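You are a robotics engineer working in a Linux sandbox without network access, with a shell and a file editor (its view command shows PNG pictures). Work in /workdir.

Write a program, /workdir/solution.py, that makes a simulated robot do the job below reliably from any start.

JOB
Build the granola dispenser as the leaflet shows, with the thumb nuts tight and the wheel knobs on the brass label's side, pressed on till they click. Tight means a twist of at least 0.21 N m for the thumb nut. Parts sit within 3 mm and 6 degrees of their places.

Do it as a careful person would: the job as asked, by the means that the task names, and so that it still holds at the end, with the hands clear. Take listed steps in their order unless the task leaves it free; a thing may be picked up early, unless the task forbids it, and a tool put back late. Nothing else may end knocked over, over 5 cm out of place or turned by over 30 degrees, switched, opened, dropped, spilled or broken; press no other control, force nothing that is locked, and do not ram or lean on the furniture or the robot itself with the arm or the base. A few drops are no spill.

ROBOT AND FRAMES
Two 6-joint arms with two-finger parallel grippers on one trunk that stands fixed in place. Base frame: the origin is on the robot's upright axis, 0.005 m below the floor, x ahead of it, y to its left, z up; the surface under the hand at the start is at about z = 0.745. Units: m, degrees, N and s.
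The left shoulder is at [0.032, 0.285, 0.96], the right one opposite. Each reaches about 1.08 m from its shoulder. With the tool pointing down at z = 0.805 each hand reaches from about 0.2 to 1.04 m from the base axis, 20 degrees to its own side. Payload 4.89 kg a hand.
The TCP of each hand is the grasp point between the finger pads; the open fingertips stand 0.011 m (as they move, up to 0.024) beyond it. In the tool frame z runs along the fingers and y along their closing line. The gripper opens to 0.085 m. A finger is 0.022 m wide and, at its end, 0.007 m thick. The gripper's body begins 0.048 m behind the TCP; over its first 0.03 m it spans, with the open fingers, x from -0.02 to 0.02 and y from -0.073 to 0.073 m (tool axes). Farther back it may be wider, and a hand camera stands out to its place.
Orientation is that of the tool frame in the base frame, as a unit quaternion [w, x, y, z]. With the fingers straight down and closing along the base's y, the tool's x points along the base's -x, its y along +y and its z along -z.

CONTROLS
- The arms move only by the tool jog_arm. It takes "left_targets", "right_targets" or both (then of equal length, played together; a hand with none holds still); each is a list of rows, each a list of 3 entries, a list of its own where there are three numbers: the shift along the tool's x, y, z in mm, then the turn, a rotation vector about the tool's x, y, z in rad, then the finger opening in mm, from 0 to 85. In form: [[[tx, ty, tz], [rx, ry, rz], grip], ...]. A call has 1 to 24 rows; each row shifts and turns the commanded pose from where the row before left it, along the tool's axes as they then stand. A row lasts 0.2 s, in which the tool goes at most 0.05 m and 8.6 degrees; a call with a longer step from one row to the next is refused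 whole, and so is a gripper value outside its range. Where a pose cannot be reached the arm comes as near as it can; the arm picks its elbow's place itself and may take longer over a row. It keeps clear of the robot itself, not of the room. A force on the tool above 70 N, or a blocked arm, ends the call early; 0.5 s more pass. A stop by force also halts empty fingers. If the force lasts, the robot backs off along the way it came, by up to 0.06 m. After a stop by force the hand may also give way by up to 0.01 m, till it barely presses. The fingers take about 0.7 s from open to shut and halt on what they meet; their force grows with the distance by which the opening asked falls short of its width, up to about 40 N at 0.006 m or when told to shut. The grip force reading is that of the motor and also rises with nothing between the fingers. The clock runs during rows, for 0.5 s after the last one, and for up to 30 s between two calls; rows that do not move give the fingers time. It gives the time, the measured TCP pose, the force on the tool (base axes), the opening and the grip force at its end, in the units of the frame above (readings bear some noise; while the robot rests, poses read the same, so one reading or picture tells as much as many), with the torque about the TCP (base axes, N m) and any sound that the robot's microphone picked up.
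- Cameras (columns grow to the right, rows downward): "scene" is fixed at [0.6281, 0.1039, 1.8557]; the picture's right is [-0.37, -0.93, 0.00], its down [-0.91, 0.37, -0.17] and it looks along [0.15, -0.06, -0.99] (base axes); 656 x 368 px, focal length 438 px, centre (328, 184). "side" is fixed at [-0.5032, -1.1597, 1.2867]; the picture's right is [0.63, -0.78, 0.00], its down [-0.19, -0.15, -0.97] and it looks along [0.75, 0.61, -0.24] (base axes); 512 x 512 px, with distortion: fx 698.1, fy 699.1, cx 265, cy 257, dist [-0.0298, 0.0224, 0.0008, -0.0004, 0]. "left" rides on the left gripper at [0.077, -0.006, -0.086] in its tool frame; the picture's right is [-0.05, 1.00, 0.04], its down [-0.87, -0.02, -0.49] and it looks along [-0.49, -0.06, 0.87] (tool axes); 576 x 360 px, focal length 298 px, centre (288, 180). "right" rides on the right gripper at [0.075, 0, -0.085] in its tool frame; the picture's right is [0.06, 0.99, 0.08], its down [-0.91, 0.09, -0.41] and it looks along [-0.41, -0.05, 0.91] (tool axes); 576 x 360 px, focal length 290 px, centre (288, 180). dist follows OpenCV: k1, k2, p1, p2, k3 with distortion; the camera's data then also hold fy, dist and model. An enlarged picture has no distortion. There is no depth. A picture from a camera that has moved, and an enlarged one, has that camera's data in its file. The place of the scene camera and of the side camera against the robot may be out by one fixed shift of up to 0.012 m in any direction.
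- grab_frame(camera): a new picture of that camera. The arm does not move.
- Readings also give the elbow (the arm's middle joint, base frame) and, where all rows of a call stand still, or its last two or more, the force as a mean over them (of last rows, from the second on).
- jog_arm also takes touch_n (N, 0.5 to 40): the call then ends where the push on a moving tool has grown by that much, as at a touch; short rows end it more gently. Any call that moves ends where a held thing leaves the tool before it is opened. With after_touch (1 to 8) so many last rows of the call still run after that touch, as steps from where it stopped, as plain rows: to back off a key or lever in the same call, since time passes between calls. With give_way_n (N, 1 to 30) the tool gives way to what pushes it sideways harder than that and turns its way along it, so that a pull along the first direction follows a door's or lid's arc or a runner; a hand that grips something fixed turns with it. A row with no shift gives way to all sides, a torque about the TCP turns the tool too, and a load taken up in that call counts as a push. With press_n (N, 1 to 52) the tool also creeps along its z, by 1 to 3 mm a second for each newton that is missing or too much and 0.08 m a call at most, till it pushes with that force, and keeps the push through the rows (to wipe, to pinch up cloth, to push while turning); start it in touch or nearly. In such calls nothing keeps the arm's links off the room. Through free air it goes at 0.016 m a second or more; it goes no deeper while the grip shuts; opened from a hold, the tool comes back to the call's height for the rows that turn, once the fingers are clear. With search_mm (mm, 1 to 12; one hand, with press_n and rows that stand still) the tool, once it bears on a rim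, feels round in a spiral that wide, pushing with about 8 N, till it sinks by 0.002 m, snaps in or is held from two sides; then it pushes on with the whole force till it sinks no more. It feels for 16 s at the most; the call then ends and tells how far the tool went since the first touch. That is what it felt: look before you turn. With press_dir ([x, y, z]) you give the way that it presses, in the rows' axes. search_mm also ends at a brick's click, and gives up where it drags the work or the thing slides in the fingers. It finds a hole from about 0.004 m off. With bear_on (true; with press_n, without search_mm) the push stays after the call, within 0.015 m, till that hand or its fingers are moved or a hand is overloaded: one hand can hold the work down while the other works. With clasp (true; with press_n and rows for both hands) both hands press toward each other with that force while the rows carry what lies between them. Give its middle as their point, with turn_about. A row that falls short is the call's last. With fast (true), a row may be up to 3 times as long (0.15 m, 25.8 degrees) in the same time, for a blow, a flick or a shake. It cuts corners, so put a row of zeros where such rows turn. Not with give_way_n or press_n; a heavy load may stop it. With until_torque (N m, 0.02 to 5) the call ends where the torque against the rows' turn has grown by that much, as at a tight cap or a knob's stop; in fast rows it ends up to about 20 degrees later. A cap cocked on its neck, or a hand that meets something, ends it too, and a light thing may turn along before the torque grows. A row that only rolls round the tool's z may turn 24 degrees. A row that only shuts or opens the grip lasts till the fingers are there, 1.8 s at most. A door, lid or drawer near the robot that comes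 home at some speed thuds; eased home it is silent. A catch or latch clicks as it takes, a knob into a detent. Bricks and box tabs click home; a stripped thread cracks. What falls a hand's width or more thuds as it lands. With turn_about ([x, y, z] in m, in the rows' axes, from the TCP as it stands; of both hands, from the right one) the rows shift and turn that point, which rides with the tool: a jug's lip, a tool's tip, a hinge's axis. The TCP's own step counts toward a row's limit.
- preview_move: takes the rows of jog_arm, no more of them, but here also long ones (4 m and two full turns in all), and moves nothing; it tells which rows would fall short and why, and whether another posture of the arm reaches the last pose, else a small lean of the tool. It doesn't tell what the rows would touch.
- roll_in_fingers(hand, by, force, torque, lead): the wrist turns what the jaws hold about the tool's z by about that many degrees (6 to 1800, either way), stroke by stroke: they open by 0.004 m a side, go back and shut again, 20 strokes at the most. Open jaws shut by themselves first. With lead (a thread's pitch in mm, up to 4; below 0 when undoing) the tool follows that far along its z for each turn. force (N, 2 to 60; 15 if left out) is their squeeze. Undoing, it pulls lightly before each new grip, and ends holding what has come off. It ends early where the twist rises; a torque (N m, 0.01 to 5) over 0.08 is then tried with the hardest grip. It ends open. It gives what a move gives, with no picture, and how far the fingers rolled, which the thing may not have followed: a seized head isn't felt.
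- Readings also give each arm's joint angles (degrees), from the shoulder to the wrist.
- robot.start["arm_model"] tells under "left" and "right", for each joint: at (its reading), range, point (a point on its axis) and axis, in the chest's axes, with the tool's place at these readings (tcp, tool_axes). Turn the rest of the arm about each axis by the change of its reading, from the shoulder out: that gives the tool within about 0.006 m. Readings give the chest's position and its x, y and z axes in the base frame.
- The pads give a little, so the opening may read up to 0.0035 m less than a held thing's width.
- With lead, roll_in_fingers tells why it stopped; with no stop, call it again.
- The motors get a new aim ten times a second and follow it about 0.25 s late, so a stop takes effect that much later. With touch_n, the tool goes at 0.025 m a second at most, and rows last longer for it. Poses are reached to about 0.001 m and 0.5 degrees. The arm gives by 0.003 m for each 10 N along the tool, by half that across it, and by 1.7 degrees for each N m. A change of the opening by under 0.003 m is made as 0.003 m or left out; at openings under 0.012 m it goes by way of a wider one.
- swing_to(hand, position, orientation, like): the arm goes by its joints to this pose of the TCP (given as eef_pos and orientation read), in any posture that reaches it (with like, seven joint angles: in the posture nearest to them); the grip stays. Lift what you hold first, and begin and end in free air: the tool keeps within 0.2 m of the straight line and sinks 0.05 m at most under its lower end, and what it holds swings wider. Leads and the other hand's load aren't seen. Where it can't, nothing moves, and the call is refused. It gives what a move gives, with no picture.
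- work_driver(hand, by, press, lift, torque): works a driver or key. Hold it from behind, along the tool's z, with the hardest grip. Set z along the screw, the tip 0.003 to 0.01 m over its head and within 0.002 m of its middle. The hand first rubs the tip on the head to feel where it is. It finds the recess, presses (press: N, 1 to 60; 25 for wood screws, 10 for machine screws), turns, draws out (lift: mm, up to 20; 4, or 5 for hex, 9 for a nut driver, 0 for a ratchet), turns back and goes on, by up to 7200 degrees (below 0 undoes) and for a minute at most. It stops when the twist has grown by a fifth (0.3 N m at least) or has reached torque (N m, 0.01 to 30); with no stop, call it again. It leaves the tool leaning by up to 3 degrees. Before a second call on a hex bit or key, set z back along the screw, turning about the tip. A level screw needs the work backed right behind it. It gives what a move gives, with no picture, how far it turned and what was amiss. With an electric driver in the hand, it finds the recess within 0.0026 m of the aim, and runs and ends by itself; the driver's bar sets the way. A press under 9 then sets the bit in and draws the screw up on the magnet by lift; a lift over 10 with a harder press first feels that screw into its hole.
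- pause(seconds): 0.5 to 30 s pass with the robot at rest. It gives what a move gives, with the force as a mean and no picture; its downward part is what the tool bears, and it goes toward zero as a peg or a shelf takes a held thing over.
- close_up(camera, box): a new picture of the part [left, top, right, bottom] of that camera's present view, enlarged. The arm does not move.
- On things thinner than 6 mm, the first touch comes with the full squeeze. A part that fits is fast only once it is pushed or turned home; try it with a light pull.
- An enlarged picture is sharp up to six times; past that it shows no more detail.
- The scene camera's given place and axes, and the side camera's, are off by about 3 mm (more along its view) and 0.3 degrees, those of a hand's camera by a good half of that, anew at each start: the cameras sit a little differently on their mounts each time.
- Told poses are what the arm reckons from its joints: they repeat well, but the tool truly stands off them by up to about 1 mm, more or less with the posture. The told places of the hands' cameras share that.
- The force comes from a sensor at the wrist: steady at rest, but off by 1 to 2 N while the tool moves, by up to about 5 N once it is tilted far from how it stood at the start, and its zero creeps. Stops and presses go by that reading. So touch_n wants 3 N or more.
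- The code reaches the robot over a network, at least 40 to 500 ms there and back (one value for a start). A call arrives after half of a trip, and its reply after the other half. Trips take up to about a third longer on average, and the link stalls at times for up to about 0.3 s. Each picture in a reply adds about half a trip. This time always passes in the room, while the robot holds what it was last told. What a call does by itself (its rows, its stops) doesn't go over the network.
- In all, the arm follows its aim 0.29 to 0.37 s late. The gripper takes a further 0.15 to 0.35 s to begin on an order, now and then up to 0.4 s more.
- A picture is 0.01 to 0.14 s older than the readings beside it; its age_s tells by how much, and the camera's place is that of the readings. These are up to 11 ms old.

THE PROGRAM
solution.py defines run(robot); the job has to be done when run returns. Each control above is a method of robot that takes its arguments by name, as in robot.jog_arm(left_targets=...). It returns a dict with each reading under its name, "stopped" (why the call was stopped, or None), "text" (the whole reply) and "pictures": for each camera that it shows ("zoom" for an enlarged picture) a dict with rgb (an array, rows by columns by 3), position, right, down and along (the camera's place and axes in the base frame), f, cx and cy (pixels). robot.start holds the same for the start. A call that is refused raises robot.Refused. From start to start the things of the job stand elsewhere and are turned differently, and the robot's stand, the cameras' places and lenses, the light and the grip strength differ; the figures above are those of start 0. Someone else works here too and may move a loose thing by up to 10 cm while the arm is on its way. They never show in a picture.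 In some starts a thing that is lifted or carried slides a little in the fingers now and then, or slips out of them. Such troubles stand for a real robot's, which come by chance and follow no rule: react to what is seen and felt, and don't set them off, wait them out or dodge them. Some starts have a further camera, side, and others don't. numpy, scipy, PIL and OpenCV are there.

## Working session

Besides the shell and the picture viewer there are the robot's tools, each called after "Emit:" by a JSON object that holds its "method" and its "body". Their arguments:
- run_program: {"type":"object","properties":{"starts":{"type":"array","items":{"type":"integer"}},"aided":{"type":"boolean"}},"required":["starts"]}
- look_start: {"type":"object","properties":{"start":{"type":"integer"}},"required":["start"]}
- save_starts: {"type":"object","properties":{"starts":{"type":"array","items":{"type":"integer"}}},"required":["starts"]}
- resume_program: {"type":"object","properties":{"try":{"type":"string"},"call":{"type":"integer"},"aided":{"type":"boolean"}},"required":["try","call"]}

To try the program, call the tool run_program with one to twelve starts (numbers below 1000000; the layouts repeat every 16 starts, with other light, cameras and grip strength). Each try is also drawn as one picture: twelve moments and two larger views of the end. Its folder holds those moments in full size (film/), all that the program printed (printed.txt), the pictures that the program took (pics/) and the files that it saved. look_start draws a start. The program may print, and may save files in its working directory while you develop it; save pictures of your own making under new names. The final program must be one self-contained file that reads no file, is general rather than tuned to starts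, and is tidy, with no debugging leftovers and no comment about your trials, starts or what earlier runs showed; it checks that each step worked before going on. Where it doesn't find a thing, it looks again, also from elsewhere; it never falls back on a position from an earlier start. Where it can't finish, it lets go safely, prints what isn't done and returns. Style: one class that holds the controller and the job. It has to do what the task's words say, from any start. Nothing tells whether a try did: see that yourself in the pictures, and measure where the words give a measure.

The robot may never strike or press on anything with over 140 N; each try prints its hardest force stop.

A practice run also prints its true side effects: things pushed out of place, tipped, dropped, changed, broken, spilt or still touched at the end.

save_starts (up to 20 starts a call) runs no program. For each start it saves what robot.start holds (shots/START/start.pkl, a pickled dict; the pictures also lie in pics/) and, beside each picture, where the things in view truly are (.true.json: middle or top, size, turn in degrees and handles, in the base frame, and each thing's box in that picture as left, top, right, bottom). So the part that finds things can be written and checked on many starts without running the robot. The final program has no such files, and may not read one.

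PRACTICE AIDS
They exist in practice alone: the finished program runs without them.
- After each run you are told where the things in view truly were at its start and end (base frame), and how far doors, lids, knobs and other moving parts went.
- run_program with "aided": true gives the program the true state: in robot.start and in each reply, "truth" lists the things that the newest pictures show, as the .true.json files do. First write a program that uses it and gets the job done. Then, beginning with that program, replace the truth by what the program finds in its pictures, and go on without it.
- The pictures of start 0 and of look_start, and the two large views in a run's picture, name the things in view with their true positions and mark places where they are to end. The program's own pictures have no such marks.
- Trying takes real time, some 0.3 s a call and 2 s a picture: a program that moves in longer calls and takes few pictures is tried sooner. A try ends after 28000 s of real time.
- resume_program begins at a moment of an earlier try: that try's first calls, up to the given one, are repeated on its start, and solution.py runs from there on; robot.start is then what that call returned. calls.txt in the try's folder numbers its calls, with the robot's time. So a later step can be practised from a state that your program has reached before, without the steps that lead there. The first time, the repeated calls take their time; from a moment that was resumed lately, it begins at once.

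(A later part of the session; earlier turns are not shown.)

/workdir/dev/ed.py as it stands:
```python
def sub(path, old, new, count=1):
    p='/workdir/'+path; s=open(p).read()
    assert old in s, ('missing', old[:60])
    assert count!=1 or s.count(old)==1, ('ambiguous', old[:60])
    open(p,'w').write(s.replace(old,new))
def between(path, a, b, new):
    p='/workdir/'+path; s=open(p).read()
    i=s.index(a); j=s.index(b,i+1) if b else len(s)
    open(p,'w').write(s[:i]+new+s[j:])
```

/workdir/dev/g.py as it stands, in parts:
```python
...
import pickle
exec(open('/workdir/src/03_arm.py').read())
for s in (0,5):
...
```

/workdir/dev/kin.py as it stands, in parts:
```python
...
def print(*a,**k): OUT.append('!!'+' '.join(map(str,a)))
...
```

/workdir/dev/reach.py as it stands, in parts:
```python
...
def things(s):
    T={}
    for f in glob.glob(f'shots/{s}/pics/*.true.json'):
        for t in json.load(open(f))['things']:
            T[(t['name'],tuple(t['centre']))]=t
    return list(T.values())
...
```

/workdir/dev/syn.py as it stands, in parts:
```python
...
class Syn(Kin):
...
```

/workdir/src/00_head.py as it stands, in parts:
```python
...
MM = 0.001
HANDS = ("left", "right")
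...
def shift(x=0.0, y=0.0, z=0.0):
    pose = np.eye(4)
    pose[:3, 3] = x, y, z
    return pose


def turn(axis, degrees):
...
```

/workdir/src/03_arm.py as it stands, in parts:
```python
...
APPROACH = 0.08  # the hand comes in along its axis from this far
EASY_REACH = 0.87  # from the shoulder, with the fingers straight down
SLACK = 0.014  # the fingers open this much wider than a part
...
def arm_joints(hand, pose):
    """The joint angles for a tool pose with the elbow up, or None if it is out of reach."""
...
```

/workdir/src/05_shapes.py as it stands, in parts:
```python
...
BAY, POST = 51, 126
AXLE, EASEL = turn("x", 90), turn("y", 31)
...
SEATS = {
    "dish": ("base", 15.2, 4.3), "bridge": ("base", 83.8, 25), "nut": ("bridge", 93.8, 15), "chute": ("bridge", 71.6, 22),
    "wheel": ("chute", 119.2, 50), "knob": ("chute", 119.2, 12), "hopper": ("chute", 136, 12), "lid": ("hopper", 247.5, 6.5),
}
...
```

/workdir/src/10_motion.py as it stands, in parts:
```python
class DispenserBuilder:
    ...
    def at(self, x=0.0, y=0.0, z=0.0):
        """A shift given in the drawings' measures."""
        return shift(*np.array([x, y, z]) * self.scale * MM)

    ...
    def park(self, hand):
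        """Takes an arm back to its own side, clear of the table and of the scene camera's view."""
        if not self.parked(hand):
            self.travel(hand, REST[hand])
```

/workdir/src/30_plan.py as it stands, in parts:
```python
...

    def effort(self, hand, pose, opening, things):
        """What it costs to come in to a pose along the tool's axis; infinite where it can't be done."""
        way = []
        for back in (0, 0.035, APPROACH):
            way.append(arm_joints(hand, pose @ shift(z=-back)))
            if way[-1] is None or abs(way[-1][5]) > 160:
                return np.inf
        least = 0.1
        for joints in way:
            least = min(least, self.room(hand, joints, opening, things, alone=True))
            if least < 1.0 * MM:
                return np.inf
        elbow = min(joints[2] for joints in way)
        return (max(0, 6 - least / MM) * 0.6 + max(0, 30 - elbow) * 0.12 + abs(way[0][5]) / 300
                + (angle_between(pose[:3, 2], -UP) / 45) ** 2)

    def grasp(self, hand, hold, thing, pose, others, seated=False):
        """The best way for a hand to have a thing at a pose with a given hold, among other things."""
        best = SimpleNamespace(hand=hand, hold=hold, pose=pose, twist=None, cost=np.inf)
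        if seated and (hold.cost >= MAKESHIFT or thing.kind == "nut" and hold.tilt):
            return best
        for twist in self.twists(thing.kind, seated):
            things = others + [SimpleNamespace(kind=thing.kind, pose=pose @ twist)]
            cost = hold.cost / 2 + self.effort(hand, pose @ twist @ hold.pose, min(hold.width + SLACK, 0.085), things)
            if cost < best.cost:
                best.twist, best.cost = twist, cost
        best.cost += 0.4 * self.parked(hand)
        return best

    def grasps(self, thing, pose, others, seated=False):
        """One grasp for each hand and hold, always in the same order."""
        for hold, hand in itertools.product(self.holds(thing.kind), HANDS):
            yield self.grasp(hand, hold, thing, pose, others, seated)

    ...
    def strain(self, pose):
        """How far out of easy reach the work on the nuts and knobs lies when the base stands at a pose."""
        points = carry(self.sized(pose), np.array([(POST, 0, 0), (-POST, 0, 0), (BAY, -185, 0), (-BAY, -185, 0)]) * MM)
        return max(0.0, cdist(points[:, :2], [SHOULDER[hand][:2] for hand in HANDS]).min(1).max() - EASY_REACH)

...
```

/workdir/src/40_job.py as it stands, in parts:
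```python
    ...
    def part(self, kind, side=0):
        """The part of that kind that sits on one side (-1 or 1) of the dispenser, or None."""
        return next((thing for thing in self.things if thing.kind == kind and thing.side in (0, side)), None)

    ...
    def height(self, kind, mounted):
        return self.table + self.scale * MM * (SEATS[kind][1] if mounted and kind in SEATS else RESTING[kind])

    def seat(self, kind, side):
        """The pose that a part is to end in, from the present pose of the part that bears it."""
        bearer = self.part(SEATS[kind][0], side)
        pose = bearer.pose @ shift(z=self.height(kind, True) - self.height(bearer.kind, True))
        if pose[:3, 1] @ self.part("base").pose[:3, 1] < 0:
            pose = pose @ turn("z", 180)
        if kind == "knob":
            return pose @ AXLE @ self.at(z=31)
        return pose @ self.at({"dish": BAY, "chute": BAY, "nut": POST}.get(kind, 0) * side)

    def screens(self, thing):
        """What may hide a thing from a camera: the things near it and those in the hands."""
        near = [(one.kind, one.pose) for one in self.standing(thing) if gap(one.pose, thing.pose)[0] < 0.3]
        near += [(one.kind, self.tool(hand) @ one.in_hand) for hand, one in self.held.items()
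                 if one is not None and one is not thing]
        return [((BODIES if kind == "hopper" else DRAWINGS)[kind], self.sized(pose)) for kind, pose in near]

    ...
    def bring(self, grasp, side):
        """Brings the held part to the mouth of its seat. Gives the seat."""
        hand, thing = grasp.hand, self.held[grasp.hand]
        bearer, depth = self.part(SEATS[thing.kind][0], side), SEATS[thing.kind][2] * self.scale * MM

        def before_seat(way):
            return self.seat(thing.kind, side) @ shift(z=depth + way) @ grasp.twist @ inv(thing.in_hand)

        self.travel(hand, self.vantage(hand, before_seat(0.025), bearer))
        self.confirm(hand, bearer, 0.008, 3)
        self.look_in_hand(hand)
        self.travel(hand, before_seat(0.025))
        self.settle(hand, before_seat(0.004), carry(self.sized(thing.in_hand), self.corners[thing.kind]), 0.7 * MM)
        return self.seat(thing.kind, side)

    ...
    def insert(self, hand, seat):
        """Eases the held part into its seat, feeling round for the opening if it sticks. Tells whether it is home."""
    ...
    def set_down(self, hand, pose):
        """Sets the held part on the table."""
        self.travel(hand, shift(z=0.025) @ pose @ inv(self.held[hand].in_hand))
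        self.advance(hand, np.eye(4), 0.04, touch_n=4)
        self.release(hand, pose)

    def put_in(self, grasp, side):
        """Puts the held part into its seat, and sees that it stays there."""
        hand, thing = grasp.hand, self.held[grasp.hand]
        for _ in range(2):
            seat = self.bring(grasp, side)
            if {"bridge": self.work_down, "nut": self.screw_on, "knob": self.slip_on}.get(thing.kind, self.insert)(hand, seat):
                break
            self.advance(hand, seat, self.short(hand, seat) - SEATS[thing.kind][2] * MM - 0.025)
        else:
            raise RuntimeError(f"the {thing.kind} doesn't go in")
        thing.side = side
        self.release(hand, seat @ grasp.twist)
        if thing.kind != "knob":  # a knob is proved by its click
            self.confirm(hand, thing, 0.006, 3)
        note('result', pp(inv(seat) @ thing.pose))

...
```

View /tmp/m.png

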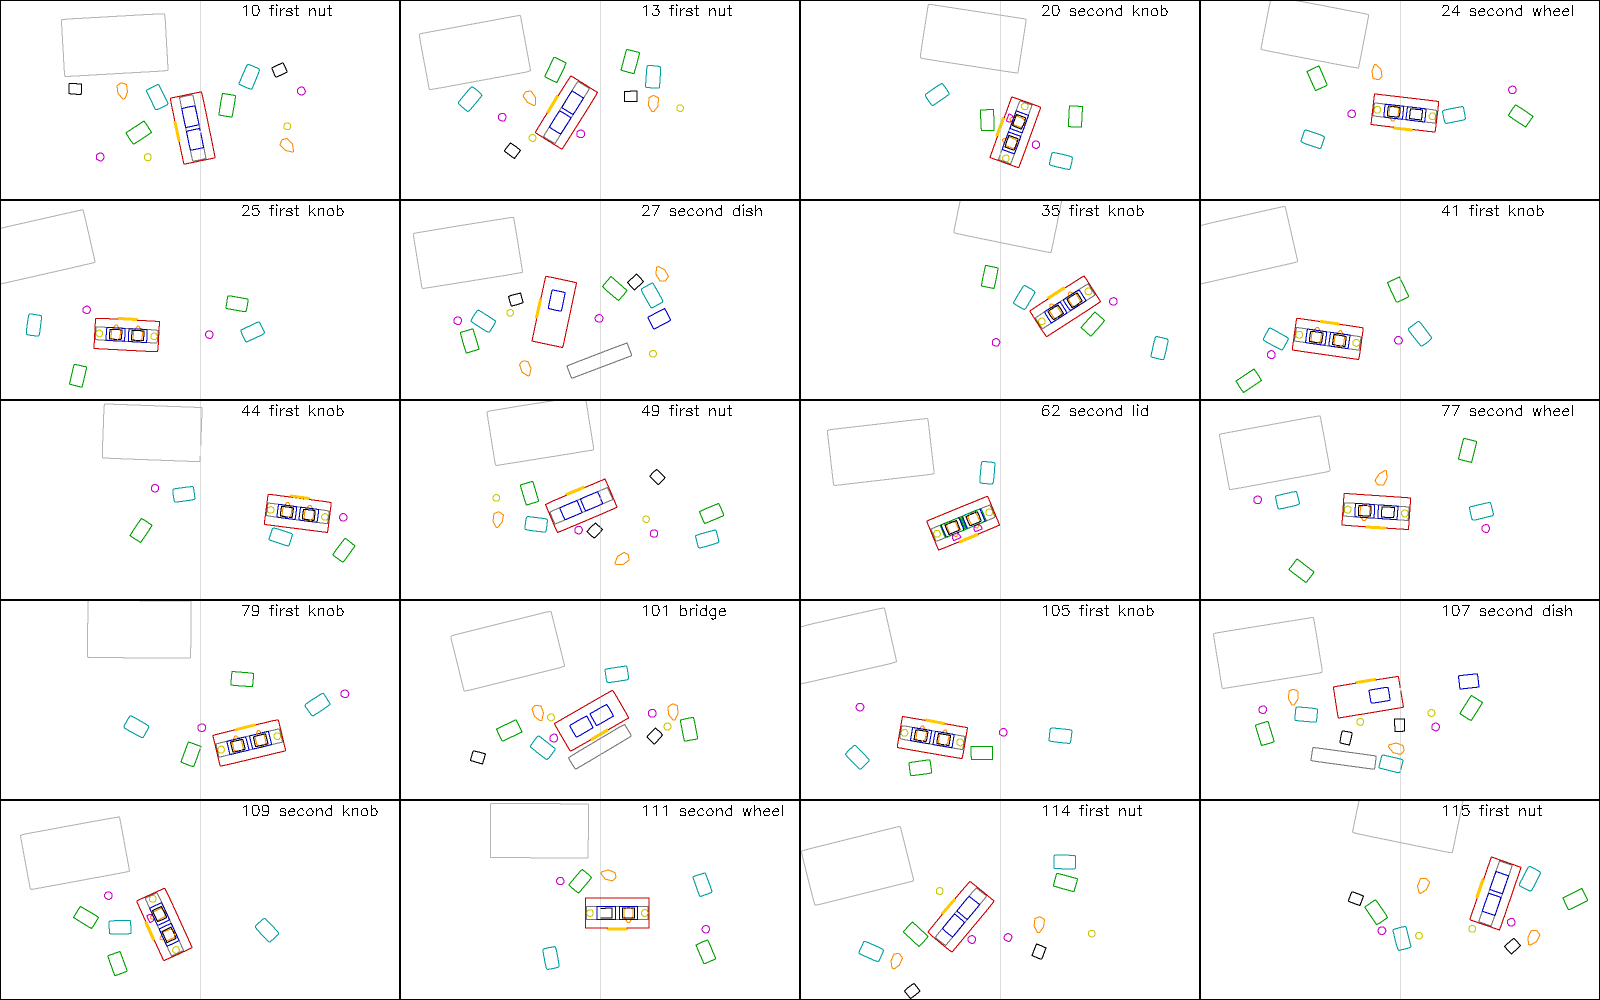

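```bash
cd /workdir && cp -r src /tmp/src_033 && cp -r src dev/src_033 && python3 - <<'E'
import sys; sys.path.insert(0,'dev')
from ed import sub, between
between('src/40_job.py','    def seat(self','    def screens(','''    def seat(self, kind, side):
        """The pose that a part is to end in, from the present pose of the part that bears it, or else of the base."""
        bearer = self.part(SEATS[kind][0], side) or self.part("base")
        pose = bearer.pose @ shift(z=self.height(kind, True) - self.height(bearer.kind, True))
        if pose[:3, 1] @ self.part("base").pose[:3, 1] < 0:
            pose = pose @ turn("z", 180)
        pose = pose @ self.at({"bridge": 0, "nut": POST}.get(kind, BAY) * (side - bearer.side))
        return pose @ AXLE @ self.at(z=31) if kind == "knob" else pose

''')
between('src/30_plan.py','    def effort(self','        least = 0.1','''    def effort(self, hand, pose, opening, things, via=()):
        """What it costs to come in to a pose along the tool's axis, and by way of other poses; infinite where it can't be done."""
        way = []
        for stop in (pose, pose @ shift(z=-0.035), pose @ shift(z=-APPROACH), *via):
            way.append(arm_joints(hand, stop))
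            if way[-1] is None or abs(way[-1][5]) > 160:
                return np.inf
''')
sub('src/30_plan.py','''            cost = hold.cost / 2 + self.effort(hand, pose @ twist @ hold.pose, min(hold.width + SLACK, 0.085), things)
''','''            via = [pose @ self.at(z=SEATS[thing.kind][2]) @ shift(z=STANDOFF) @ twist @ hold.pose] if seated else []
            cost = hold.cost / 2 + self.effort(hand, pose @ twist @ hold.pose, min(hold.width + SLACK, 0.085), things, via)
''')
sub('src/40_job.py','before_seat(0.025)','before_seat(STANDOFF)',2)
sub('src/40_job.py','SEATS[thing.kind][2] * MM - 0.025)','SEATS[thing.kind][2] * MM - STANDOFF)')
sub('src/40_job.py','shift(z=0.025) @ pose @ inv','shift(z=STANDOFF) @ pose @ inv')
sub('src/03_arm.py','EASY_REACH =','STANDOFF = 0.025  # a part is brought this near to the mouth of its seat, and then goes straight\nEASY_REACH =')
E
cat > /tmp/t.py <<'E'
__name__='x'
exec(open('/workdir/dev/syn.py').read())
k=Syn(0); k.scale=1.0
for h in HANDS: k.park(h)
k.parked=lambda h: False
for x,y in [(0.72,0),(0.8,0),(0.72,0.15),(0.8,0.15),(0.72,0.35),(0.8,0.35)][int(sys.argv[1])::2]:
    out=[]
    for yaw in range(-30,211,15):
        k.things=[SimpleNamespace(kind='base',pose=shift(x,y,k.table)@turn('z',yaw),side=0,lost=False)]
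        for kind,s in [('bridge',0)]+[(kk,s) for kk in ('nut','chute','wheel') for s in (-1,1)]:
            k.things.append(SimpleNamespace(kind=kind,pose=k.seat(kind,s),side=s,lost=False))
        st=k.strain(k.things[0].pose)
        if st>0.03: out.append(f'{yaw}:-'); continue
        t=SimpleNamespace(kind='knob')
        c=max(min(g.cost for g in k.grasps(t,k.seat('knob',s),k.things,seated=True)) for s in (-1,1))
        out.append(f'{yaw}:{c:.1f}'+('*' if st>0.015 else ''))
    builtins.print(x,y,*out,flush=True)
E
export OMP_NUM_THREADS=1; (python3 /tmp/t.py 0 > /tmp/a0 & python3 /tmp/t.py 1 > /tmp/a1; wait); cat /tmp/a0 /tmp/a1
```

```text
0.72 0 -30:0.6 -15:0.7 0:0.7* 15:0.7 30:0.7 45:0.7* 60:- 75:- 90:- 105:- 120:- 135:0.7* 150:0.7 165:0.7 180:0.7* 195:0.7 210:0.6
0.72 0.15 -30:0.6 -15:0.6 0:0.7 15:0.7 30:0.8* 45:- 60:- 75:- 90:- 105:0.9* 120:0.6 135:0.7 150:0.6 165:0.7 180:0.7 195:0.7 210:0.6
0.72 0.35 -30:0.5 -15:0.6 0:0.7 15:0.7 30:0.6 45:0.7 60:0.6 75:2.1 90:inf 105:0.9 120:0.6 135:0.5 150:0.6 165:0.6 180:0.7 195:0.7 210:0.7
0.8 0 -30:- -15:- 0:- 15:- 30:- 45:- 60:- 75:- 90:- 105:- 120:- 135:- 150:- 165:- 180:- 195:- 210:-
0.8 0.15 -30:- -15:- 0:- 15:- 30:- 45:- 60:- 75:- 90:- 105:- 120:- 135:- 150:- 165:- 180:- 195:0.7* 210:0.6
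0.8 0.35 -30:0.7 -15:0.7 0:0.7 15:0.8 30:- 45:- 60:- 75:- 90:- 105:- 120:- 135:- 150:0.7 165:0.6 180:0.7 195:0.7 210:0.7
```

```bash
cd /workdir && ls && wc -l src/*.py && cat src/00_head.py src/03_arm.py
```

```text
__pycache__
dev
pics
runs
shots
solution.py
src
src_v2
start0
v
  183 src/00_head.py
   89 src/03_arm.py
  101 src/05_shapes.py
  211 src/10_motion.py
  229 src/15_look.py
   87 src/20_fit.py
  239 src/25_survey.py
  166 src/30_plan.py
  410 src/40_job.py
 1715 total
"""Builds the granola dispenser with two arms.

The scene camera finds the parts roughly. The hand cameras, calibrated on the bridge plate, fit
each part's edges to get its exact pose: on the table, in the fingers and once it is in its place.
Poses are 4 x 4 matrices in the base frame; lengths are in metres, except in the drawings (mm).
"""
import itertools
from types import SimpleNamespace

import cv2
import numpy as np
from scipy.spatial import ConvexHull
from scipy.spatial.distance import cdist
from scipy.spatial.transform import Rotation

MM = 0.001
HANDS = ("left", "right")
SIDE = {"left": 1.0, "right": -1.0}
UP = np.array([0.0, 0.0, 1.0])


# ---------------------------------------------------------------------------------- geometry

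def shift(x=0.0, y=0.0, z=0.0):
    pose = np.eye(4)
    pose[:3, 3] = x, y, z
    return pose


def turn(axis, degrees):
    i, j = {"x": (1, 2), "y": (2, 0), "z": (0, 1)}[axis]
    pose = np.eye(4)
    pose[i, i] = pose[j, j] = np.cos(np.radians(degrees))
    pose[j, i] = np.sin(np.radians(degrees))
    pose[i, j] = -pose[j, i]
    return pose


def nudge(six):
    """The pose made of a shift and a rotation vector."""
    pose = shift(*six[:3])
    pose[:3, :3] = cv2.Rodrigues(np.array(six[3:6], float))[0]
    return pose


def inv(pose):
    return np.linalg.inv(pose)


def carry(pose, points):
    return points @ pose[:3, :3].T + pose[:3, 3]


def unit(vectors):
    return vectors / (np.linalg.norm(vectors, axis=-1, keepdims=True) + 1e-12)


def wrap(degrees, period=360.0):
    return (degrees + period / 2) % period - period / 2


def heading(vector):
    return np.degrees(np.arctan2(vector[1], vector[0]))


def angle_between(a, b):
    return np.degrees(np.arccos(np.clip(unit(a) @ unit(b), -1, 1)))


def rotvec(pose):
    return Rotation.from_matrix(pose[:3, :3]).as_rotvec()


def gap(a, b):
    """How far two poses lie apart, in metres and in degrees."""
    return np.linalg.norm(a[:3, 3] - b[:3, 3]), np.degrees(np.linalg.norm(rotvec(inv(a) @ b)))


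def best_of(fits):
    """Of results that each end with their merit, the one with the most."""
    return max(fits, key=lambda fit: fit[-1])


# ------------------------------------------------------------------------------------ solids
# A shape is a list of boxes and rods; one marked "cut" is taken out of those before it.

def box(length, width, bottom, top, x=0.0, y=0.0, cut=False, frame=np.eye(4), rod=False, seen=True):
    pose = frame @ shift(x * MM, y * MM, (bottom + top) / 2 * MM)
    half = np.array([length, width, top - bottom]) / 2 * MM
    return SimpleNamespace(pose=pose, back=inv(pose), half=half, cut=cut, rod=rod, seen=seen)


def rod(diameter, bottom, top, **more):
    return box(diameter, diameter, bottom, top, rod=True, **more)


def beyond(solid, points):
    """How far points lie beyond each pair of a solid's faces; all below zero means inside."""
    local = np.abs(carry(solid.back, points))
    if solid.rod:
        return np.stack([np.hypot(local[..., 0], local[..., 1]), local[..., 2]], -1) - solid.half[1:]
    return local - solid.half


def inside(shape, points):
    filled = np.zeros(points.shape[:-1], bool)
    for solid in shape:
        filled[beyond(solid, points).max(-1) < 0] = not solid.cut
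    return filled


def distance_to(shape, points):
    """Distance of points from a shape, with its hollows counted as filled."""
    nearest = np.full(points.shape[:-1], np.inf)
    for solid in shape:
        if not solid.cut:
            over = beyond(solid, points)
            nearest = np.minimum(nearest, np.linalg.norm(np.maximum(over, 0), axis=-1) + np.minimum(over.max(-1), 0))
    return nearest


def hides(shape, points, eye):
    """Which points the shape hides from the eye."""
    spans = []
    for solid in shape:
        start = carry(solid.back, points)
        way = unit(carry(solid.back, eye) - start) + 1e-9
        ends = np.stack([(-solid.half - start) / way, (solid.half - start) / way])
        enter, leave = ends.min(0).max(1), ends.max(0).min(1)
        if solid.rod:
            a = (way[:, :2] ** 2).sum(1)
            b = (way[:, :2] * start[:, :2]).sum(1)
            root = np.sqrt(np.maximum(b * b - a * ((start[:, :2] ** 2).sum(1) - solid.half[0] ** 2), 0))
            enter, leave = np.maximum(enter, (-b - root) / a), np.minimum(leave, (-b + root) / a)
        spans.append((enter, leave))
    probes = np.maximum(np.concatenate(spans), 0) + 0.4 * MM
    filled = np.zeros(probes.shape, bool)
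    for solid, (enter, leave) in zip(shape, spans):
        filled[(probes > enter) & (probes < leave)] = not solid.cut
    return (filled & (probes < np.linalg.norm(eye - points, axis=1))).any(0)


def creases(shape, spacing):
    """Points along a shape's edges, and the edges' directions there."""
    rows = []
    for solid in (solid for solid in shape if solid.seen):
        local = []
        if solid.rod:
            count = max(24, int(2 * np.pi * solid.half[0] / spacing))
            for angle, end in itertools.product(np.arange(count) * 2 * np.pi / count, (-1, 1)):
                out = np.array([np.cos(angle), np.sin(angle), 0])
                local.append(((out + end * UP) * solid.half, np.cross(UP, out), out))
        else:
            for axis, a, b in itertools.product(range(3), (-1, 1), (-1, 1)):
                along, first, second = np.roll(np.eye(3), -axis, 0)
                count = int(2 * solid.half[axis] / spacing)
                for part in (np.arange(count) + 0.5) / max(count, 1) * 2 - 1:
                    local.append(((part * along + a * first + b * second) * solid.half, along, first))
        placed = np.array(local) @ solid.pose[:3, :3].T
        placed[:, 0] += solid.pose[:3, 3]
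        rows.append(placed)
    points, along, first = np.concatenate(rows).transpose(1, 0, 2)
    second = np.cross(along, first)
    around = sum(inside(shape, points + 0.1 * MM * (a * first + b * second)).astype(int)
                 for a, b in itertools.product((-1, 1), repeat=2))
    return points[around % 2 == 1], along[around % 2 == 1]


def flanks(shape, eye, spacing):
    """Points along the outlines of a shape's rods as the eye sees them, and their directions."""
    points, along = [np.zeros((0, 3))], [np.zeros((0, 3))]
    for solid in shape:
        local = carry(solid.back, eye)
        if solid.rod and solid.seen and not solid.cut and np.hypot(*local[:2]) > 3 * solid.half[0]:
            heights = np.arange(spacing / 2 - solid.half[2], solid.half[2], spacing)
            for side in (-1, 1):
                angle = np.arctan2(local[1], local[0]) + side * np.arccos(solid.half[0] / np.hypot(*local[:2]))
                rim = solid.half[0] * np.array([np.cos(angle), np.sin(angle), 0])
                points.append(carry(solid.pose, rim + heights[:, None] * UP))
                along.append(np.tile(solid.pose[:3, 2], (len(heights), 1)))
    return np.concatenate(points), np.concatenate(along)


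# --------------------------------------------------------------------------------------- arm
# Joint angles are in degrees, from the shoulder to the wrist, without the reading that is always 0.

SHOULDER = {hand: np.array([0.06, 0.42 * SIDE[hand], 0.96]) for hand in HANDS}
UPPER_ARM, FOREARM, WRIST_ASIDE, WRIST_AHEAD, HAND_LENGTH = 0.425, 0.392, 0.134, 0.1, 0.242
JOINT_RANGE = np.array([(-120, 120), (-45, 108), (12, 155), (-60, 268), (25, 155), (-170, 170)])
DOWN = turn("y", 180)
REST = {hand: shift(0.27, 0.74 * SIDE[hand], 1.08) @ turn("z", 60 * SIDE[hand]) @ DOWN for hand in HANDS}
PAD = np.array([(x, 0, -z) for x in range(-11, 12) for z in range(38)]) * MM  # a pad's face, from its tip
APPROACH = 0.08  # the hand comes in along its axis from this far
STANDOFF = 0.025  # a part is brought this near to the mouth of its seat, and then goes straight
EASY_REACH = 0.87  # from the shoulder, with the fingers straight down
SLACK = 0.014  # the fingers open this much wider than a part


def arm_frames(hand, joints):
    """Frames at the elbow, at the forearm's end, at the wrist's middle and at the TCP."""
    side = SIDE[hand]
    elbow = shift(*SHOULDER[hand]) @ turn("z", -side * joints[0]) @ turn("y", joints[1]) @ shift(z=UPPER_ARM)
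    fore = elbow @ turn("y", joints[2]) @ shift(z=FOREARM) @ turn("y", -joints[3])
    wrist = fore @ shift(WRIST_AHEAD, -side * WRIST_ASIDE) @ turn("x", side * (joints[4] - 90))
    return elbow, fore, wrist, wrist @ turn("z", side * joints[5]) @ shift(z=-HAND_LENGTH) @ DOWN


def in_range(joints):
    return ((joints > JOINT_RANGE[:, 0]) & (joints < JOINT_RANGE[:, 1])).all()


def arm_joints(hand, pose):
    """The joint angles for a tool pose with the elbow up, or None if it is out of reach."""
    side, along = SIDE[hand], pose[:3, 2]
    wrist = pose[:3, 3] - HAND_LENGTH * along - SHOULDER[hand]
    if np.hypot(*wrist[:2]) < 0.25:
        return None
    bearing = np.arctan2(wrist[1], wrist[0]) + side * np.arcsin(WRIST_ASIDE / np.hypot(*wrist[:2]))
    out, across = np.array([np.cos(bearing), np.sin(bearing), 0]), np.array([-np.sin(bearing), np.cos(bearing), 0])
    pitch = np.arctan2(along @ out, -along[2])
    ahead = np.cos(pitch) * out + np.sin(pitch) * UP
    reach, height = wrist @ out - WRIST_AHEAD * np.cos(pitch), wrist[2] - WRIST_AHEAD * np.sin(pitch)
    bend = (reach ** 2 + height ** 2 - UPPER_ARM ** 2 - FOREARM ** 2) / (2 * UPPER_ARM * FOREARM)
    if abs(bend) > 1:
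        return None
    elbow = np.arccos(bend)
    lift = np.arctan2(reach, height) - np.arctan2(FOREARM * np.sin(elbow), UPPER_ARM + FOREARM * bend)
    roll = np.arctan2(-pose[:3, 1] @ ahead, -pose[:3, 0] @ ahead)
    joints = np.degrees([-side * bearing, lift, elbow, lift + elbow + pitch,
                         np.pi / 2 + side * np.arcsin(np.clip(along @ across, -1, 1)), side * roll])
    return joints if in_range(joints) else None


def fingertip(opening):
    """How far the fingertips stand beyond the TCP: they swing forward as they shut."""
    return np.sqrt(0.057 ** 2 - (opening / 2 - 0.006) ** 2) - 0.0328


def finger_balls(opening):
    """Balls (x, y, z, radius in the tool frame) that fill the fingers."""
    tip = fingertip(opening)
    # Each row: distance from the tip, from the pad's face and from the finger's middle plane; radius.
    rows = np.array([(3, 3.5, 8, 3.8), (3, 3.5, 2.5, 3.8), (12, 6.5, 5, 7), (21, 6.5, 5, 7), (31, 6.5, 5, 7),
                     (45, 10, 6, 11), (50, 24, 6, 11), (66, 20, 6, 16)]) * MM
    return np.array([(a * x, b * (opening / 2 + y), tip - back, radius)
                     for back, y, x, radius in rows for a in (-1, 1) for b in (-1, 1)])


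def finger_screen(opening):
    """The fingers as solids in the tool frame, somewhat enlarged, for what they hide from the hand's camera."""
    tip, face = fingertip(opening) / MM, opening / 2 / MM
    return [box(42, 150, -100, -46)] + [solid for side in (-1, 1) for solid in (
        box(25, 17, tip - 40, tip + 1.5, y=side * (face + 7)), box(32, 40, tip - 62, tip - 36, y=side * (face + 15)))]


# Gripper body, camera and wrist, with some room to spare.
HAND_BALLS = MM * np.array([(0, y, -68, 21) for y in (-54, -28, 28, 54)] + [(0, y, -60, 13) for y in (-12, 12)]
                           + [(0, 0, -z, 47) for z in (118, 150, 185)] + [(0, 0, -225, 56), (0, 0, -262, 56)]
                           + [(81, 0, -98, 29), (56, 0, -114, 18), (-43, 0, -99, 28)])


def arm_balls(hand, joints, opening):
    """Balls in the base frame that fill an arm, the fingers first."""
    elbow, fore, wrist, tool = arm_frames(hand, joints)
    balls = np.concatenate([finger_balls(opening), HAND_BALLS])
    balls[:, :3] = carry(tool, balls[:, :3])
    aside = -SIDE[hand] * WRIST_ASIDE * fore[:3, 1]
    links = [fore[:3, 3] + part * aside for part in (0, 0.5, 1)] + [fore[:3, 3] + aside + 0.05 * fore[:3, 0]]
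    links += list(np.linspace(fore[:3, 3], elbow[:3, 3], 7)[1:])
    return np.concatenate([balls, np.c_[links, np.full(len(links), 0.058)]])
```

```bash
cd /workdir && cat src/05_shapes.py src/10_motion.py
```

```text
def walls(length, width, bottom, top, thick):
    return ([box(thick, width, bottom, top, x=side * (length - thick) / 2) for side in (-1, 1)]
            + [box(length, thick, bottom, top, y=side * (width - thick) / 2) for side in (-1, 1)])


# ------------------------------------------------------------------------------------- parts
# Drawn at their largest size, each from the middle of its foot; the wheel from its middle.
# The brass label is on the base's -y side, and the wheel's long axle end points along -y.

BAY, POST = 51, 126
AXLE, EASEL = turn("x", 90), turn("y", 31)
DRAWINGS = {
    "base": [box(292.5, 138.3, 2, 14.8), box(280, 80, 10, 16, seen=False)]
    + [solid for x in (-BAY, BAY) for solid in (box(90.8, 65, 16, 19.5, x), box(85.6, 59.6, 16, 19.5, x, cut=True))]
    + [solid for x in (-POST, POST) for solid in (rod(23.6, 16, 83.4, x=x), rod(7.8, 83.4, 106, x=x))],
    "bridge": [box(284, 58, 0, 10)] + [box(35, 31, 0, 10, x, cut=True) for x in (-BAY, BAY)]
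    + [rod(9.5, 0, 10, x=x, cut=True) for x in (-POST, POST)],
    "dish": [box(84, 58, 0, 16), box(79, 53, 3, 16, cut=True)],
    "nut": [rod(16, 0, 5), rod(30, 5, 15), rod(8.5, 0, 15, cut=True)],
    "chute": [box(34, 30, 2, 22), box(54, 44, 22, 76), box(48, 38, 25, 76, cut=True), box(28, 24, 0, 25, cut=True),
              box(9.2, 44, 43.4, 76, cut=True)],
    "wheel": [rod(8, -25.2, 42.8, frame=AXLE), rod(16, -17, 17, frame=AXLE)]
    + [box(41.7, 3, -17, 17, frame=AXLE @ turn("z", angle)) for angle in (0, 60, 120)],
    "knob": [rod(20, 0, 12), rod(34, 12, 24), rod(8.5, 0, 16, cut=True)],
    "hopper": [box(61, 51, 0, 14.3), box(55, 45, 0, 12, cut=True, seen=False), box(48, 38, 12, 14.3, cut=True),
               box(94, 58, 117.7, 118), box(88, 52, 117.7, 118, cut=True)],
    "lid": [box(87, 51, 0.5, 6.5), box(95.8, 59.6, 6.5, 9.6), box(39.4, 12, 9.6, 27)],
    # The leaflet's lowest part, with its picture of the dispenser from above.
    "leaflet": [box(1, 420, 0, 100, 0.5, frame=EASEL), box(9, 440, 90, 110, cut=True, seen=False, frame=EASEL),
                box(0.6, 136, 11, 75, y=-124, frame=EASEL), box(1.2, 90, 30, 57, y=-124, frame=EASEL)],
    "pads": [box(22, 6.65, -26.2, 11.3, y=side * 46) for side in (-1, 1)]
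    + [box(16, 7, -25, 5, y=side * 52.8, seen=False) for side in (-1, 1)]
    + [box(5, 110, 8.5, 12, x=side * 11, cut=True, seen=False) for side in (-1, 1)],
}
# What the fingers and the arm have to keep off.
BODIES = dict(DRAWINGS, dish=[box(84, 58, 0, 3)] + walls(84, 58, 0, 16, 2.5),
              wheel=[rod(8, -26, 43, frame=AXLE), rod(42, -17, 17, frame=AXLE)],
              leaflet=[box(120, 450, 0, 310, 55, frame=turn("y", 27)), box(180, 450, 0, 30, 95)],
              hopper=[box(62, 52, 0, 30), box(94, 58, 30, 60)] + walls(94, 58, 60, 118, 3))
# Height of a drawing's origin when the part rests on the table.
RESTING = dict.fromkeys(DRAWINGS, 0.0) | {"wheel": 18.9}
# How else a part may lie after a fall: turns about its own axes.
TOPPLED = {"nut": (("x", 36), ("x", 90), ("x", 180)), "knob": (("x", 60), ("x", 90), ("x", 180)),
           "dish": (("x", 180), ("y", 90)), "lid": (("x", 180),), "chute": (("x", 90), ("y", 90)), "hopper": (("x", 90), ("y", 90))}


def grip(width, middle, depth, cost=0.0, spin=0, pitch=0):
    """A way to hold a part: width between the pads, middle of the contact, and how far the fingertips go past that.

    The closing line is turned by spin from the part's y, and the hand by pitch from above. From a cost of
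    MAKESHIFT on, a grip only serves to move the part on the table.
    """
    return SimpleNamespace(width=width, middle=middle, depth=depth, cost=cost, spin=spin, pitch=pitch)


MAKESHIFT = 6
GRIPS = {
    "dish": [grip(58, (0, 0, 12), 7), grip(2.5, (40.7, 0, 12), 7, 6, spin=90), grip(58, (0, 0, 8), 6, 6, pitch=180)],
    "bridge": [grip(58, (0, 0, 8), 6), grip(58, (25, 0, 8), 6, 6), grip(58, (50, 0, 8), 6, 9)],
    "nut": [grip(30, (0, 0, 10), 6), grip(30, (0, 0, 8), 5.5, 6, pitch=180)]
    + [grip(30, (0, 0, 10), 12.5, 6, pitch=pitch) for pitch in (-90, 90)],
    "chute": [grip(54, (0, 0, 65), 13, spin=90), grip(44, (0, 0, 65), 13, 0.3),
              grip(54, (0, 0, 45), 12, 6, spin=90, pitch=90), grip(44, (0, 0, 45), 12, 6, pitch=90)],
    "wheel": [grip(69, (0, -8.8, 0), 12), grip(8, (0, -40, 0), 10, 6, spin=90)],
    "knob": [grip(34, (0, 0, 18), 14), grip(34, (0, 0, 16), 6.5, 6, pitch=180)]
    + [grip(34, (0, 0, 18), 12.5, 6, pitch=pitch) for pitch in (-90, 90)],
    "hopper": [grip(58, (0, 0, 105), 15), grip(58, (28, 0, 103), 17, 1), grip(3, (45.5, 0, 108), 12, 6, spin=90)],
    "lid": [grip(12, (0, 0, 21), 8), grip(40, (0, 0, 21), 8, 1, spin=90), grip(59.6, (0, 0, 8), 9, 6, pitch=180)],
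}
# Where a part shows its colour (a rectangle's half sides and height), and the ranges of its warmth
# (red over blue), greenness (green over red) and brightness. The plainest to tell come first.
COLOURS = {
    "bridge": ((100, 22, 10), (-0.06, 0.12), (-0.07, 0.06), (90, 256)),
    "base": ((100, 55, 14), (0.02, 0.5), (-0.27, -0.01), (25, 170)),
    "lid": ((35, 22, 9.6), (-0.4, -0.02), (0.06, 0.45), (40, 220)),
    "knob": ((7, 7, 24), (-0.1, 0.22), (-0.1, 0.06), (0, 110)),
    "wheel": ((8, 10, 8), (0.22, 0.8), (-0.5, -0.13), (50, 200)),
    "nut": ((7, 7, 15), (0.08, 0.7), (-0.22, 0.02), (40, 240)),
    "hopper": ((27, 22, 13), (-0.3, 0.13), (-0.02, 0.35), (45, 190)),
    "chute": ((25, 20, 72), (-0.05, 0.15), (-0.09, 0.05), (100, 256)),
    "dish": ((20, 10, 3), (-0.06, 0.14), (-0.07, 0.05), (40, 256)),
}
AREA, AREA_SIZE, CELL = shift(0.46, -0.9), (0.76, 1.8), 2 * MM  # where parts are looked for, and how finely
OVERVIEWS = ((0.78, 0.25, 15), (0.75, 0.55, 15), (0.62, 0.2, 0), (0.95, 0.15, 25), (0.95, 0.5, 25))  # x, y and lean
SPOTTED = 0.25  # the least merit of a part that is found anew
PROVEN = 75  # the least evidence, in edge points, for a part that is looked at from several sides
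ROUND = ("nut", "knob")
FLIPS = {"wheel": (0, 180)}  # turns after which a part looks nearly, but not quite, the same
SEEN = 0.36  # a part counts as seen when this share of its edges is found
TILTS = (0, *(sign * tilt for tilt in (10, 20, 30, 38, 45, 52, 60) for sign in (-1, 1)))
# Where each part belongs: on which part, how high over the table, and how deep it goes in.
SEATS = {
    "dish": ("base", 15.2, 4.3), "bridge": ("base", 83.8, 25), "nut": ("bridge", 93.8, 15), "chute": ("bridge", 71.6, 22),
    "wheel": ("chute", 119.2, 50), "knob": ("chute", 119.2, 12), "hopper": ("chute", 136, 12), "lid": ("hopper", 247.5, 6.5),
}
PITCH, TORQUE = 1.25, 0.33  # the studs' thread (mm), and the twist (N m) that the nuts are given
RUN_DOWN = (1300, 5000)  # a nut that runs down its stud properly turns by so many degrees
# Close fits on a loose part: the mouth's length and width, and 1 for a collar or -1 for a plug.
MOUTHS = {"hopper": (55, 45, 1), "lid": (87, 51, -1)}


class DispenserBuilder:
    """The controller and the job. A step that can't be done raises RuntimeError."""

    def __init__(self, robot):
        self.robot = robot
        self.state = dict(robot.start)
        self.opening = {hand: min(self.width(hand), 0.085) for hand in HANDS}
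        self.held = dict.fromkeys(HANDS)
        self.aim = {hand: self.tool(hand) for hand in HANDS}
        self.lenses = robot.start["pictures"]
        self.mount = {hand: inv(self.tool(hand)) @ self.camera_pose(self.lenses[hand]) for hand in HANDS}
        self.lens_error = {camera: np.eye(4) for camera in self.lenses}
        self.edges = {kind: creases(shape, 1.6 * MM) for kind, shape in DRAWINGS.items()}
        self.corners = {kind: creases(shape, 7 * MM)[0] for kind, shape in BODIES.items()}
        self.scale = 0.967
        self.table = 0.74
        self.things = []
        self.bounds = None
        self.backdrop = None
        self.snaps = 0

    # ------------------------------------------------------------------------------- readings

    def call(self, control, **arguments):
        reply = getattr(self.robot, control)(**arguments)
        self.state.update(reply)
        self.snaps += any(sound in line for line in reply["text"].splitlines() if "heard" in line for sound in ("snap", "click"))
        return reply

    def tool(self, hand):
        pose = shift(*self.state[hand + "_eef_pos"])
        pose[:3, :3] = Rotation.from_quat(np.roll(self.state[hand + "_orientation"], -1)).as_matrix()
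        return pose

    def joints(self, hand):
        return np.delete(self.state[hand + "_joint angles"], 2)

    def wrench(self, hand):
        return np.r_[self.state[hand + "_ft_force"], self.state[hand + "_moment"]]

    def width(self, hand):
        return self.state[hand + "_gripper_width"]

    def span(self, hand):
        """How wide the fingers stand once they have done as told."""
        return self.opening[hand] if self.held[hand] is None else self.width(hand)

    def at(self, x=0.0, y=0.0, z=0.0):
        """A shift given in the drawings' measures."""
        return shift(*np.array([x, y, z]) * self.scale * MM)

    # ------------------------------------------------------------------------------ clearance

    def room_around(self, balls, things):
        """The least distance from balls to any of the things."""
        least = 0.1
        for thing in things:
            local = carry(inv(self.sized(thing.pose)), balls[:, :3])
            corners = self.corners[thing.kind]
            near = np.maximum(local - corners.max(0), corners.min(0) - local).max(1) < balls[:, 3] + 0.04
            if near.any():
                least = min(least, (distance_to(BODIES[thing.kind], local[near]) * self.scale - balls[near, 3]).min())
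        return least

    def room(self, hand, joints, opening, things, load=None, alone=False):
        """The least distance of an arm and its load from the things, the other arm and the furniture."""
        balls = arm_balls(hand, joints, opening)
        if (balls[:, 2] - balls[:, 3]).min() < self.table + 0.5 * MM:
            return -1.0
        if load is not None:
            corners = carry(arm_frames(hand, joints)[3] @ self.sized(load.in_hand), self.corners[load.kind])
            balls = np.concatenate([balls, np.c_[corners, np.zeros(len(corners))]])
        least, other = self.room_around(balls, things), self.other(hand)
        if not alone:
            fixed = arm_balls(other, self.joints(other), self.width(other))
            least = min(least, (cdist(balls[:, :3], fixed[:, :3]) - balls[:, 3:] - fixed[:, 3]).min())
        return least

    def free(self, hand, pose, margin=0.02, alone=False):
        """Whether the hand, with what it holds, can stand at a pose."""
        joints = arm_joints(hand, pose)
        return joints is not None and self.room(hand, joints, self.span(hand), self.standing(), self.held[hand], alone) > margin

    @staticmethod
    def other(hand):
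        return HANDS[1 - HANDS.index(hand)]

    def standing(self, *but):
        """The things that are in no hand."""
        left_out = list(self.held.values()) + list(but)
        return [thing for thing in self.things if not thing.lost and not any(thing is one for one in left_out)]

    # --------------------------------------------------------------------------------- moving

    def jog(self, hand, poses, still=0, **options):
        """Leads a hand through poses, one to a row, and stays for some more rows. Gives the last reply."""
        chain = [self.aim[hand]] + list(poses)
        chain += chain[-1:] * still
        steps = [inv(a) @ b for a, b in zip(chain, chain[1:])]
        rows = [[(step[:3, 3] / MM).round(4).tolist(), rotvec(step).round(7).tolist(), float(self.opening[hand] / MM)]
                for step in steps]
        for first in range(0, len(rows), 24):
            reply = self.call("jog_arm", **{hand + "_targets": rows[first:first + 24]}, **options)
            if reply["stopped"]:
                break
        self.expect(hand, chain[-1])
        load = self.held[hand]
        if load is not None and ("left the tool" in reply["text"] or self.width(hand) < load.hold.width - 5 * MM):
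            load.pose, load.lost, self.held[hand] = self.tool(hand) @ load.in_hand, True, None
            raise RuntimeError(f"the {load.kind} slipped out of the fingers")
        return reply

    def expect(self, hand, pose):
        """Reckons the commanded pose: between the pose asked for and the measured one, and never far from that."""
        miss = inv(self.tool(hand)) @ pose
        limit = np.array([0.4 * MM] * 3 + [0.003] * 3)
        six = np.r_[miss[:3, 3], rotvec(miss)] / 2
        self.aim[hand] = self.tool(hand) @ nudge(six * (np.abs(six) < 1.5 * limit))

    @staticmethod
    def line(start, goal, step, angle=6.0):
        """Poses along the straight way from start to goal."""
        length, degrees = gap(start, goal)
        count = int(max(length / step, degrees / angle)) + 1
        change = inv(start) @ goal
        six = np.r_[change[:3, 3], rotvec(change)]
        return [start @ nudge(six * i / count) for i in range(1, count + 1)]

    def slide(self, hand, goal, step=0.015, still=0, **options):
        return self.jog(hand, self.line(self.aim[hand], goal, step), still, **options)

    def settle(self, hand, goal, points=np.zeros((1, 3)), within=0.4 * MM):
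        """Brings a hand to a pose, correcting it till the points (tool frame) are close to their places."""
        self.slide(hand, goal, still=2)
        for _ in range(3):
            if np.linalg.norm(carry(self.tool(hand), points) - carry(goal, points), axis=1).max() < within:
                break
            note('miss', pp(inv(self.tool(hand)) @ goal))
            self.jog(hand, [goal], still=1)

    def set_fingers(self, hand, opening):
        opening = float(np.clip(opening, 0, 0.085))
        if abs(opening - self.opening[hand]) > 0.5 * MM:
            self.opening[hand] = opening
            self.jog(hand, [], still=2)

    def raised(self, hand, pose, lift):
        """The pose lifted, and drawn toward the shoulder as far as the arm needs for that."""
        inward = unit((SHOULDER[hand] - pose[:3, 3]) * [1, 1, 0])
        for back in np.arange(0, 0.2 if lift > 0 else 0, 0.01):
            lifted = shift(*(back * inward + lift * UP)) @ pose
            joints = arm_joints(hand, lifted)
            if joints is not None and joints[2] > 20:
                return lifted
        return pose

    def crossing(self, hand, start, goal, aside):
        """The joint angles, row by row, of a way between two poses that bends aside; none if there is no such way."""
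        first, last = arm_joints(hand, start), arm_joints(hand, goal)
        if last is None:
            return []
        first = self.joints(hand) if first is None else first
        bend = np.zeros(6)
        if aside:
            via = shift(*aside * np.cross(UP, (goal - start)[:3, 3])) @ arm_frames(hand, (first + last) / 2)[3]
            if arm_joints(hand, via) is None or self.inland(via[:3, 3]) < 0.05:
                return []
            bend = arm_joints(hand, via) - (first + last) / 2

        def way(count):
            return [first + part * (last - first) + 4 * part * (1 - part) * bend for part in np.linspace(0, 1, count)]

        frames = [arm_frames(hand, joints)[3] for joints in way(25)]
        pace = np.array([gap(a, b) for a, b in zip(frames, frames[1:])]).max(0) / (0.044, 8.0)
        return way(int(24 * pace.max()) + 2) if all(map(in_range, way(25)[1:])) else []

    def route(self, hand, goal):
        """Poses that lead up and across to above a goal: over everything when empty, and no higher than need be with a load."""
        start, load, things = self.aim[hand], self.held[hand], self.standing()
        lowest, heights, bends = finger_balls(self.span(hand))[:, :3], [0.15, 0.19, 0.24, 0.31, 0.37], [0]
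        if load is not None:
            lowest = np.concatenate([lowest, carry(self.sized(load.in_hand), self.corners[load.kind])])
            heights, bends = [0.04, 0.07, 0.11] + heights, [0, 0.12, -0.12, 0.24, -0.24, 0.36, -0.36]
        margins = {0.025: 0.0, 0.015: 0.1, 0.008: 1.0, 0.002: 2.0}  # each with the height that is worth gaining to avoid it
        for margin, height, aside in sorted(itertools.product(margins, heights, bends),
                                            key=lambda one: margins[one[0]] + one[1] + abs(one[2]) / 10):
            over_start, over_goal = (self.raised(hand, pose, self.table + height - carry(pose, lowest)[:, 2].min())
                                     for pose in (start, goal))
            across = self.crossing(hand, over_start, over_goal, aside)
            if across and all(self.room(hand, joints, self.span(hand), things, load) > margin for joints in across):
                return self.line(start, over_start, 0.025) + [arm_frames(hand, joints)[3] for joints in across[1:]]
        raise RuntimeError(f"the {hand} arm has no clear way")

    def travel(self, hand, goal):
        """Takes a hand to a pose in free air: briskly on the way across, and gently where it comes in among the things."""
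        if not self.free(hand, goal, -MM):
            raise RuntimeError(f"the {hand} arm has no room")
        close = gap(self.aim[hand], goal)[0] < 0.15 and all(self.free(hand, pose, 0.008) for pose in self.line(self.aim[hand], goal, 0.02))
        if (not close and self.jog(hand, self.route(hand, goal))["stopped"]
                or self.slide(hand, goal, 0.02, still=2, touch_n=12)["stopped"] or gap(self.tool(hand), goal)[0] > 6 * MM):
            for thing in self.standing():
                thing.lost = thing.kind in GRIPS and thing.side is None and gap(thing.pose, self.tool(hand))[0] < 0.25
            raise RuntimeError(f"the {hand} arm was held up on its way")

    def parked(self, hand):
        return gap(self.tool(hand), REST[hand])[0] < 0.02

    def park(self, hand):
        """Takes an arm back to its own side, clear of the table and of the scene camera's view."""
        if not self.parked(hand):
            self.travel(hand, REST[hand])
```

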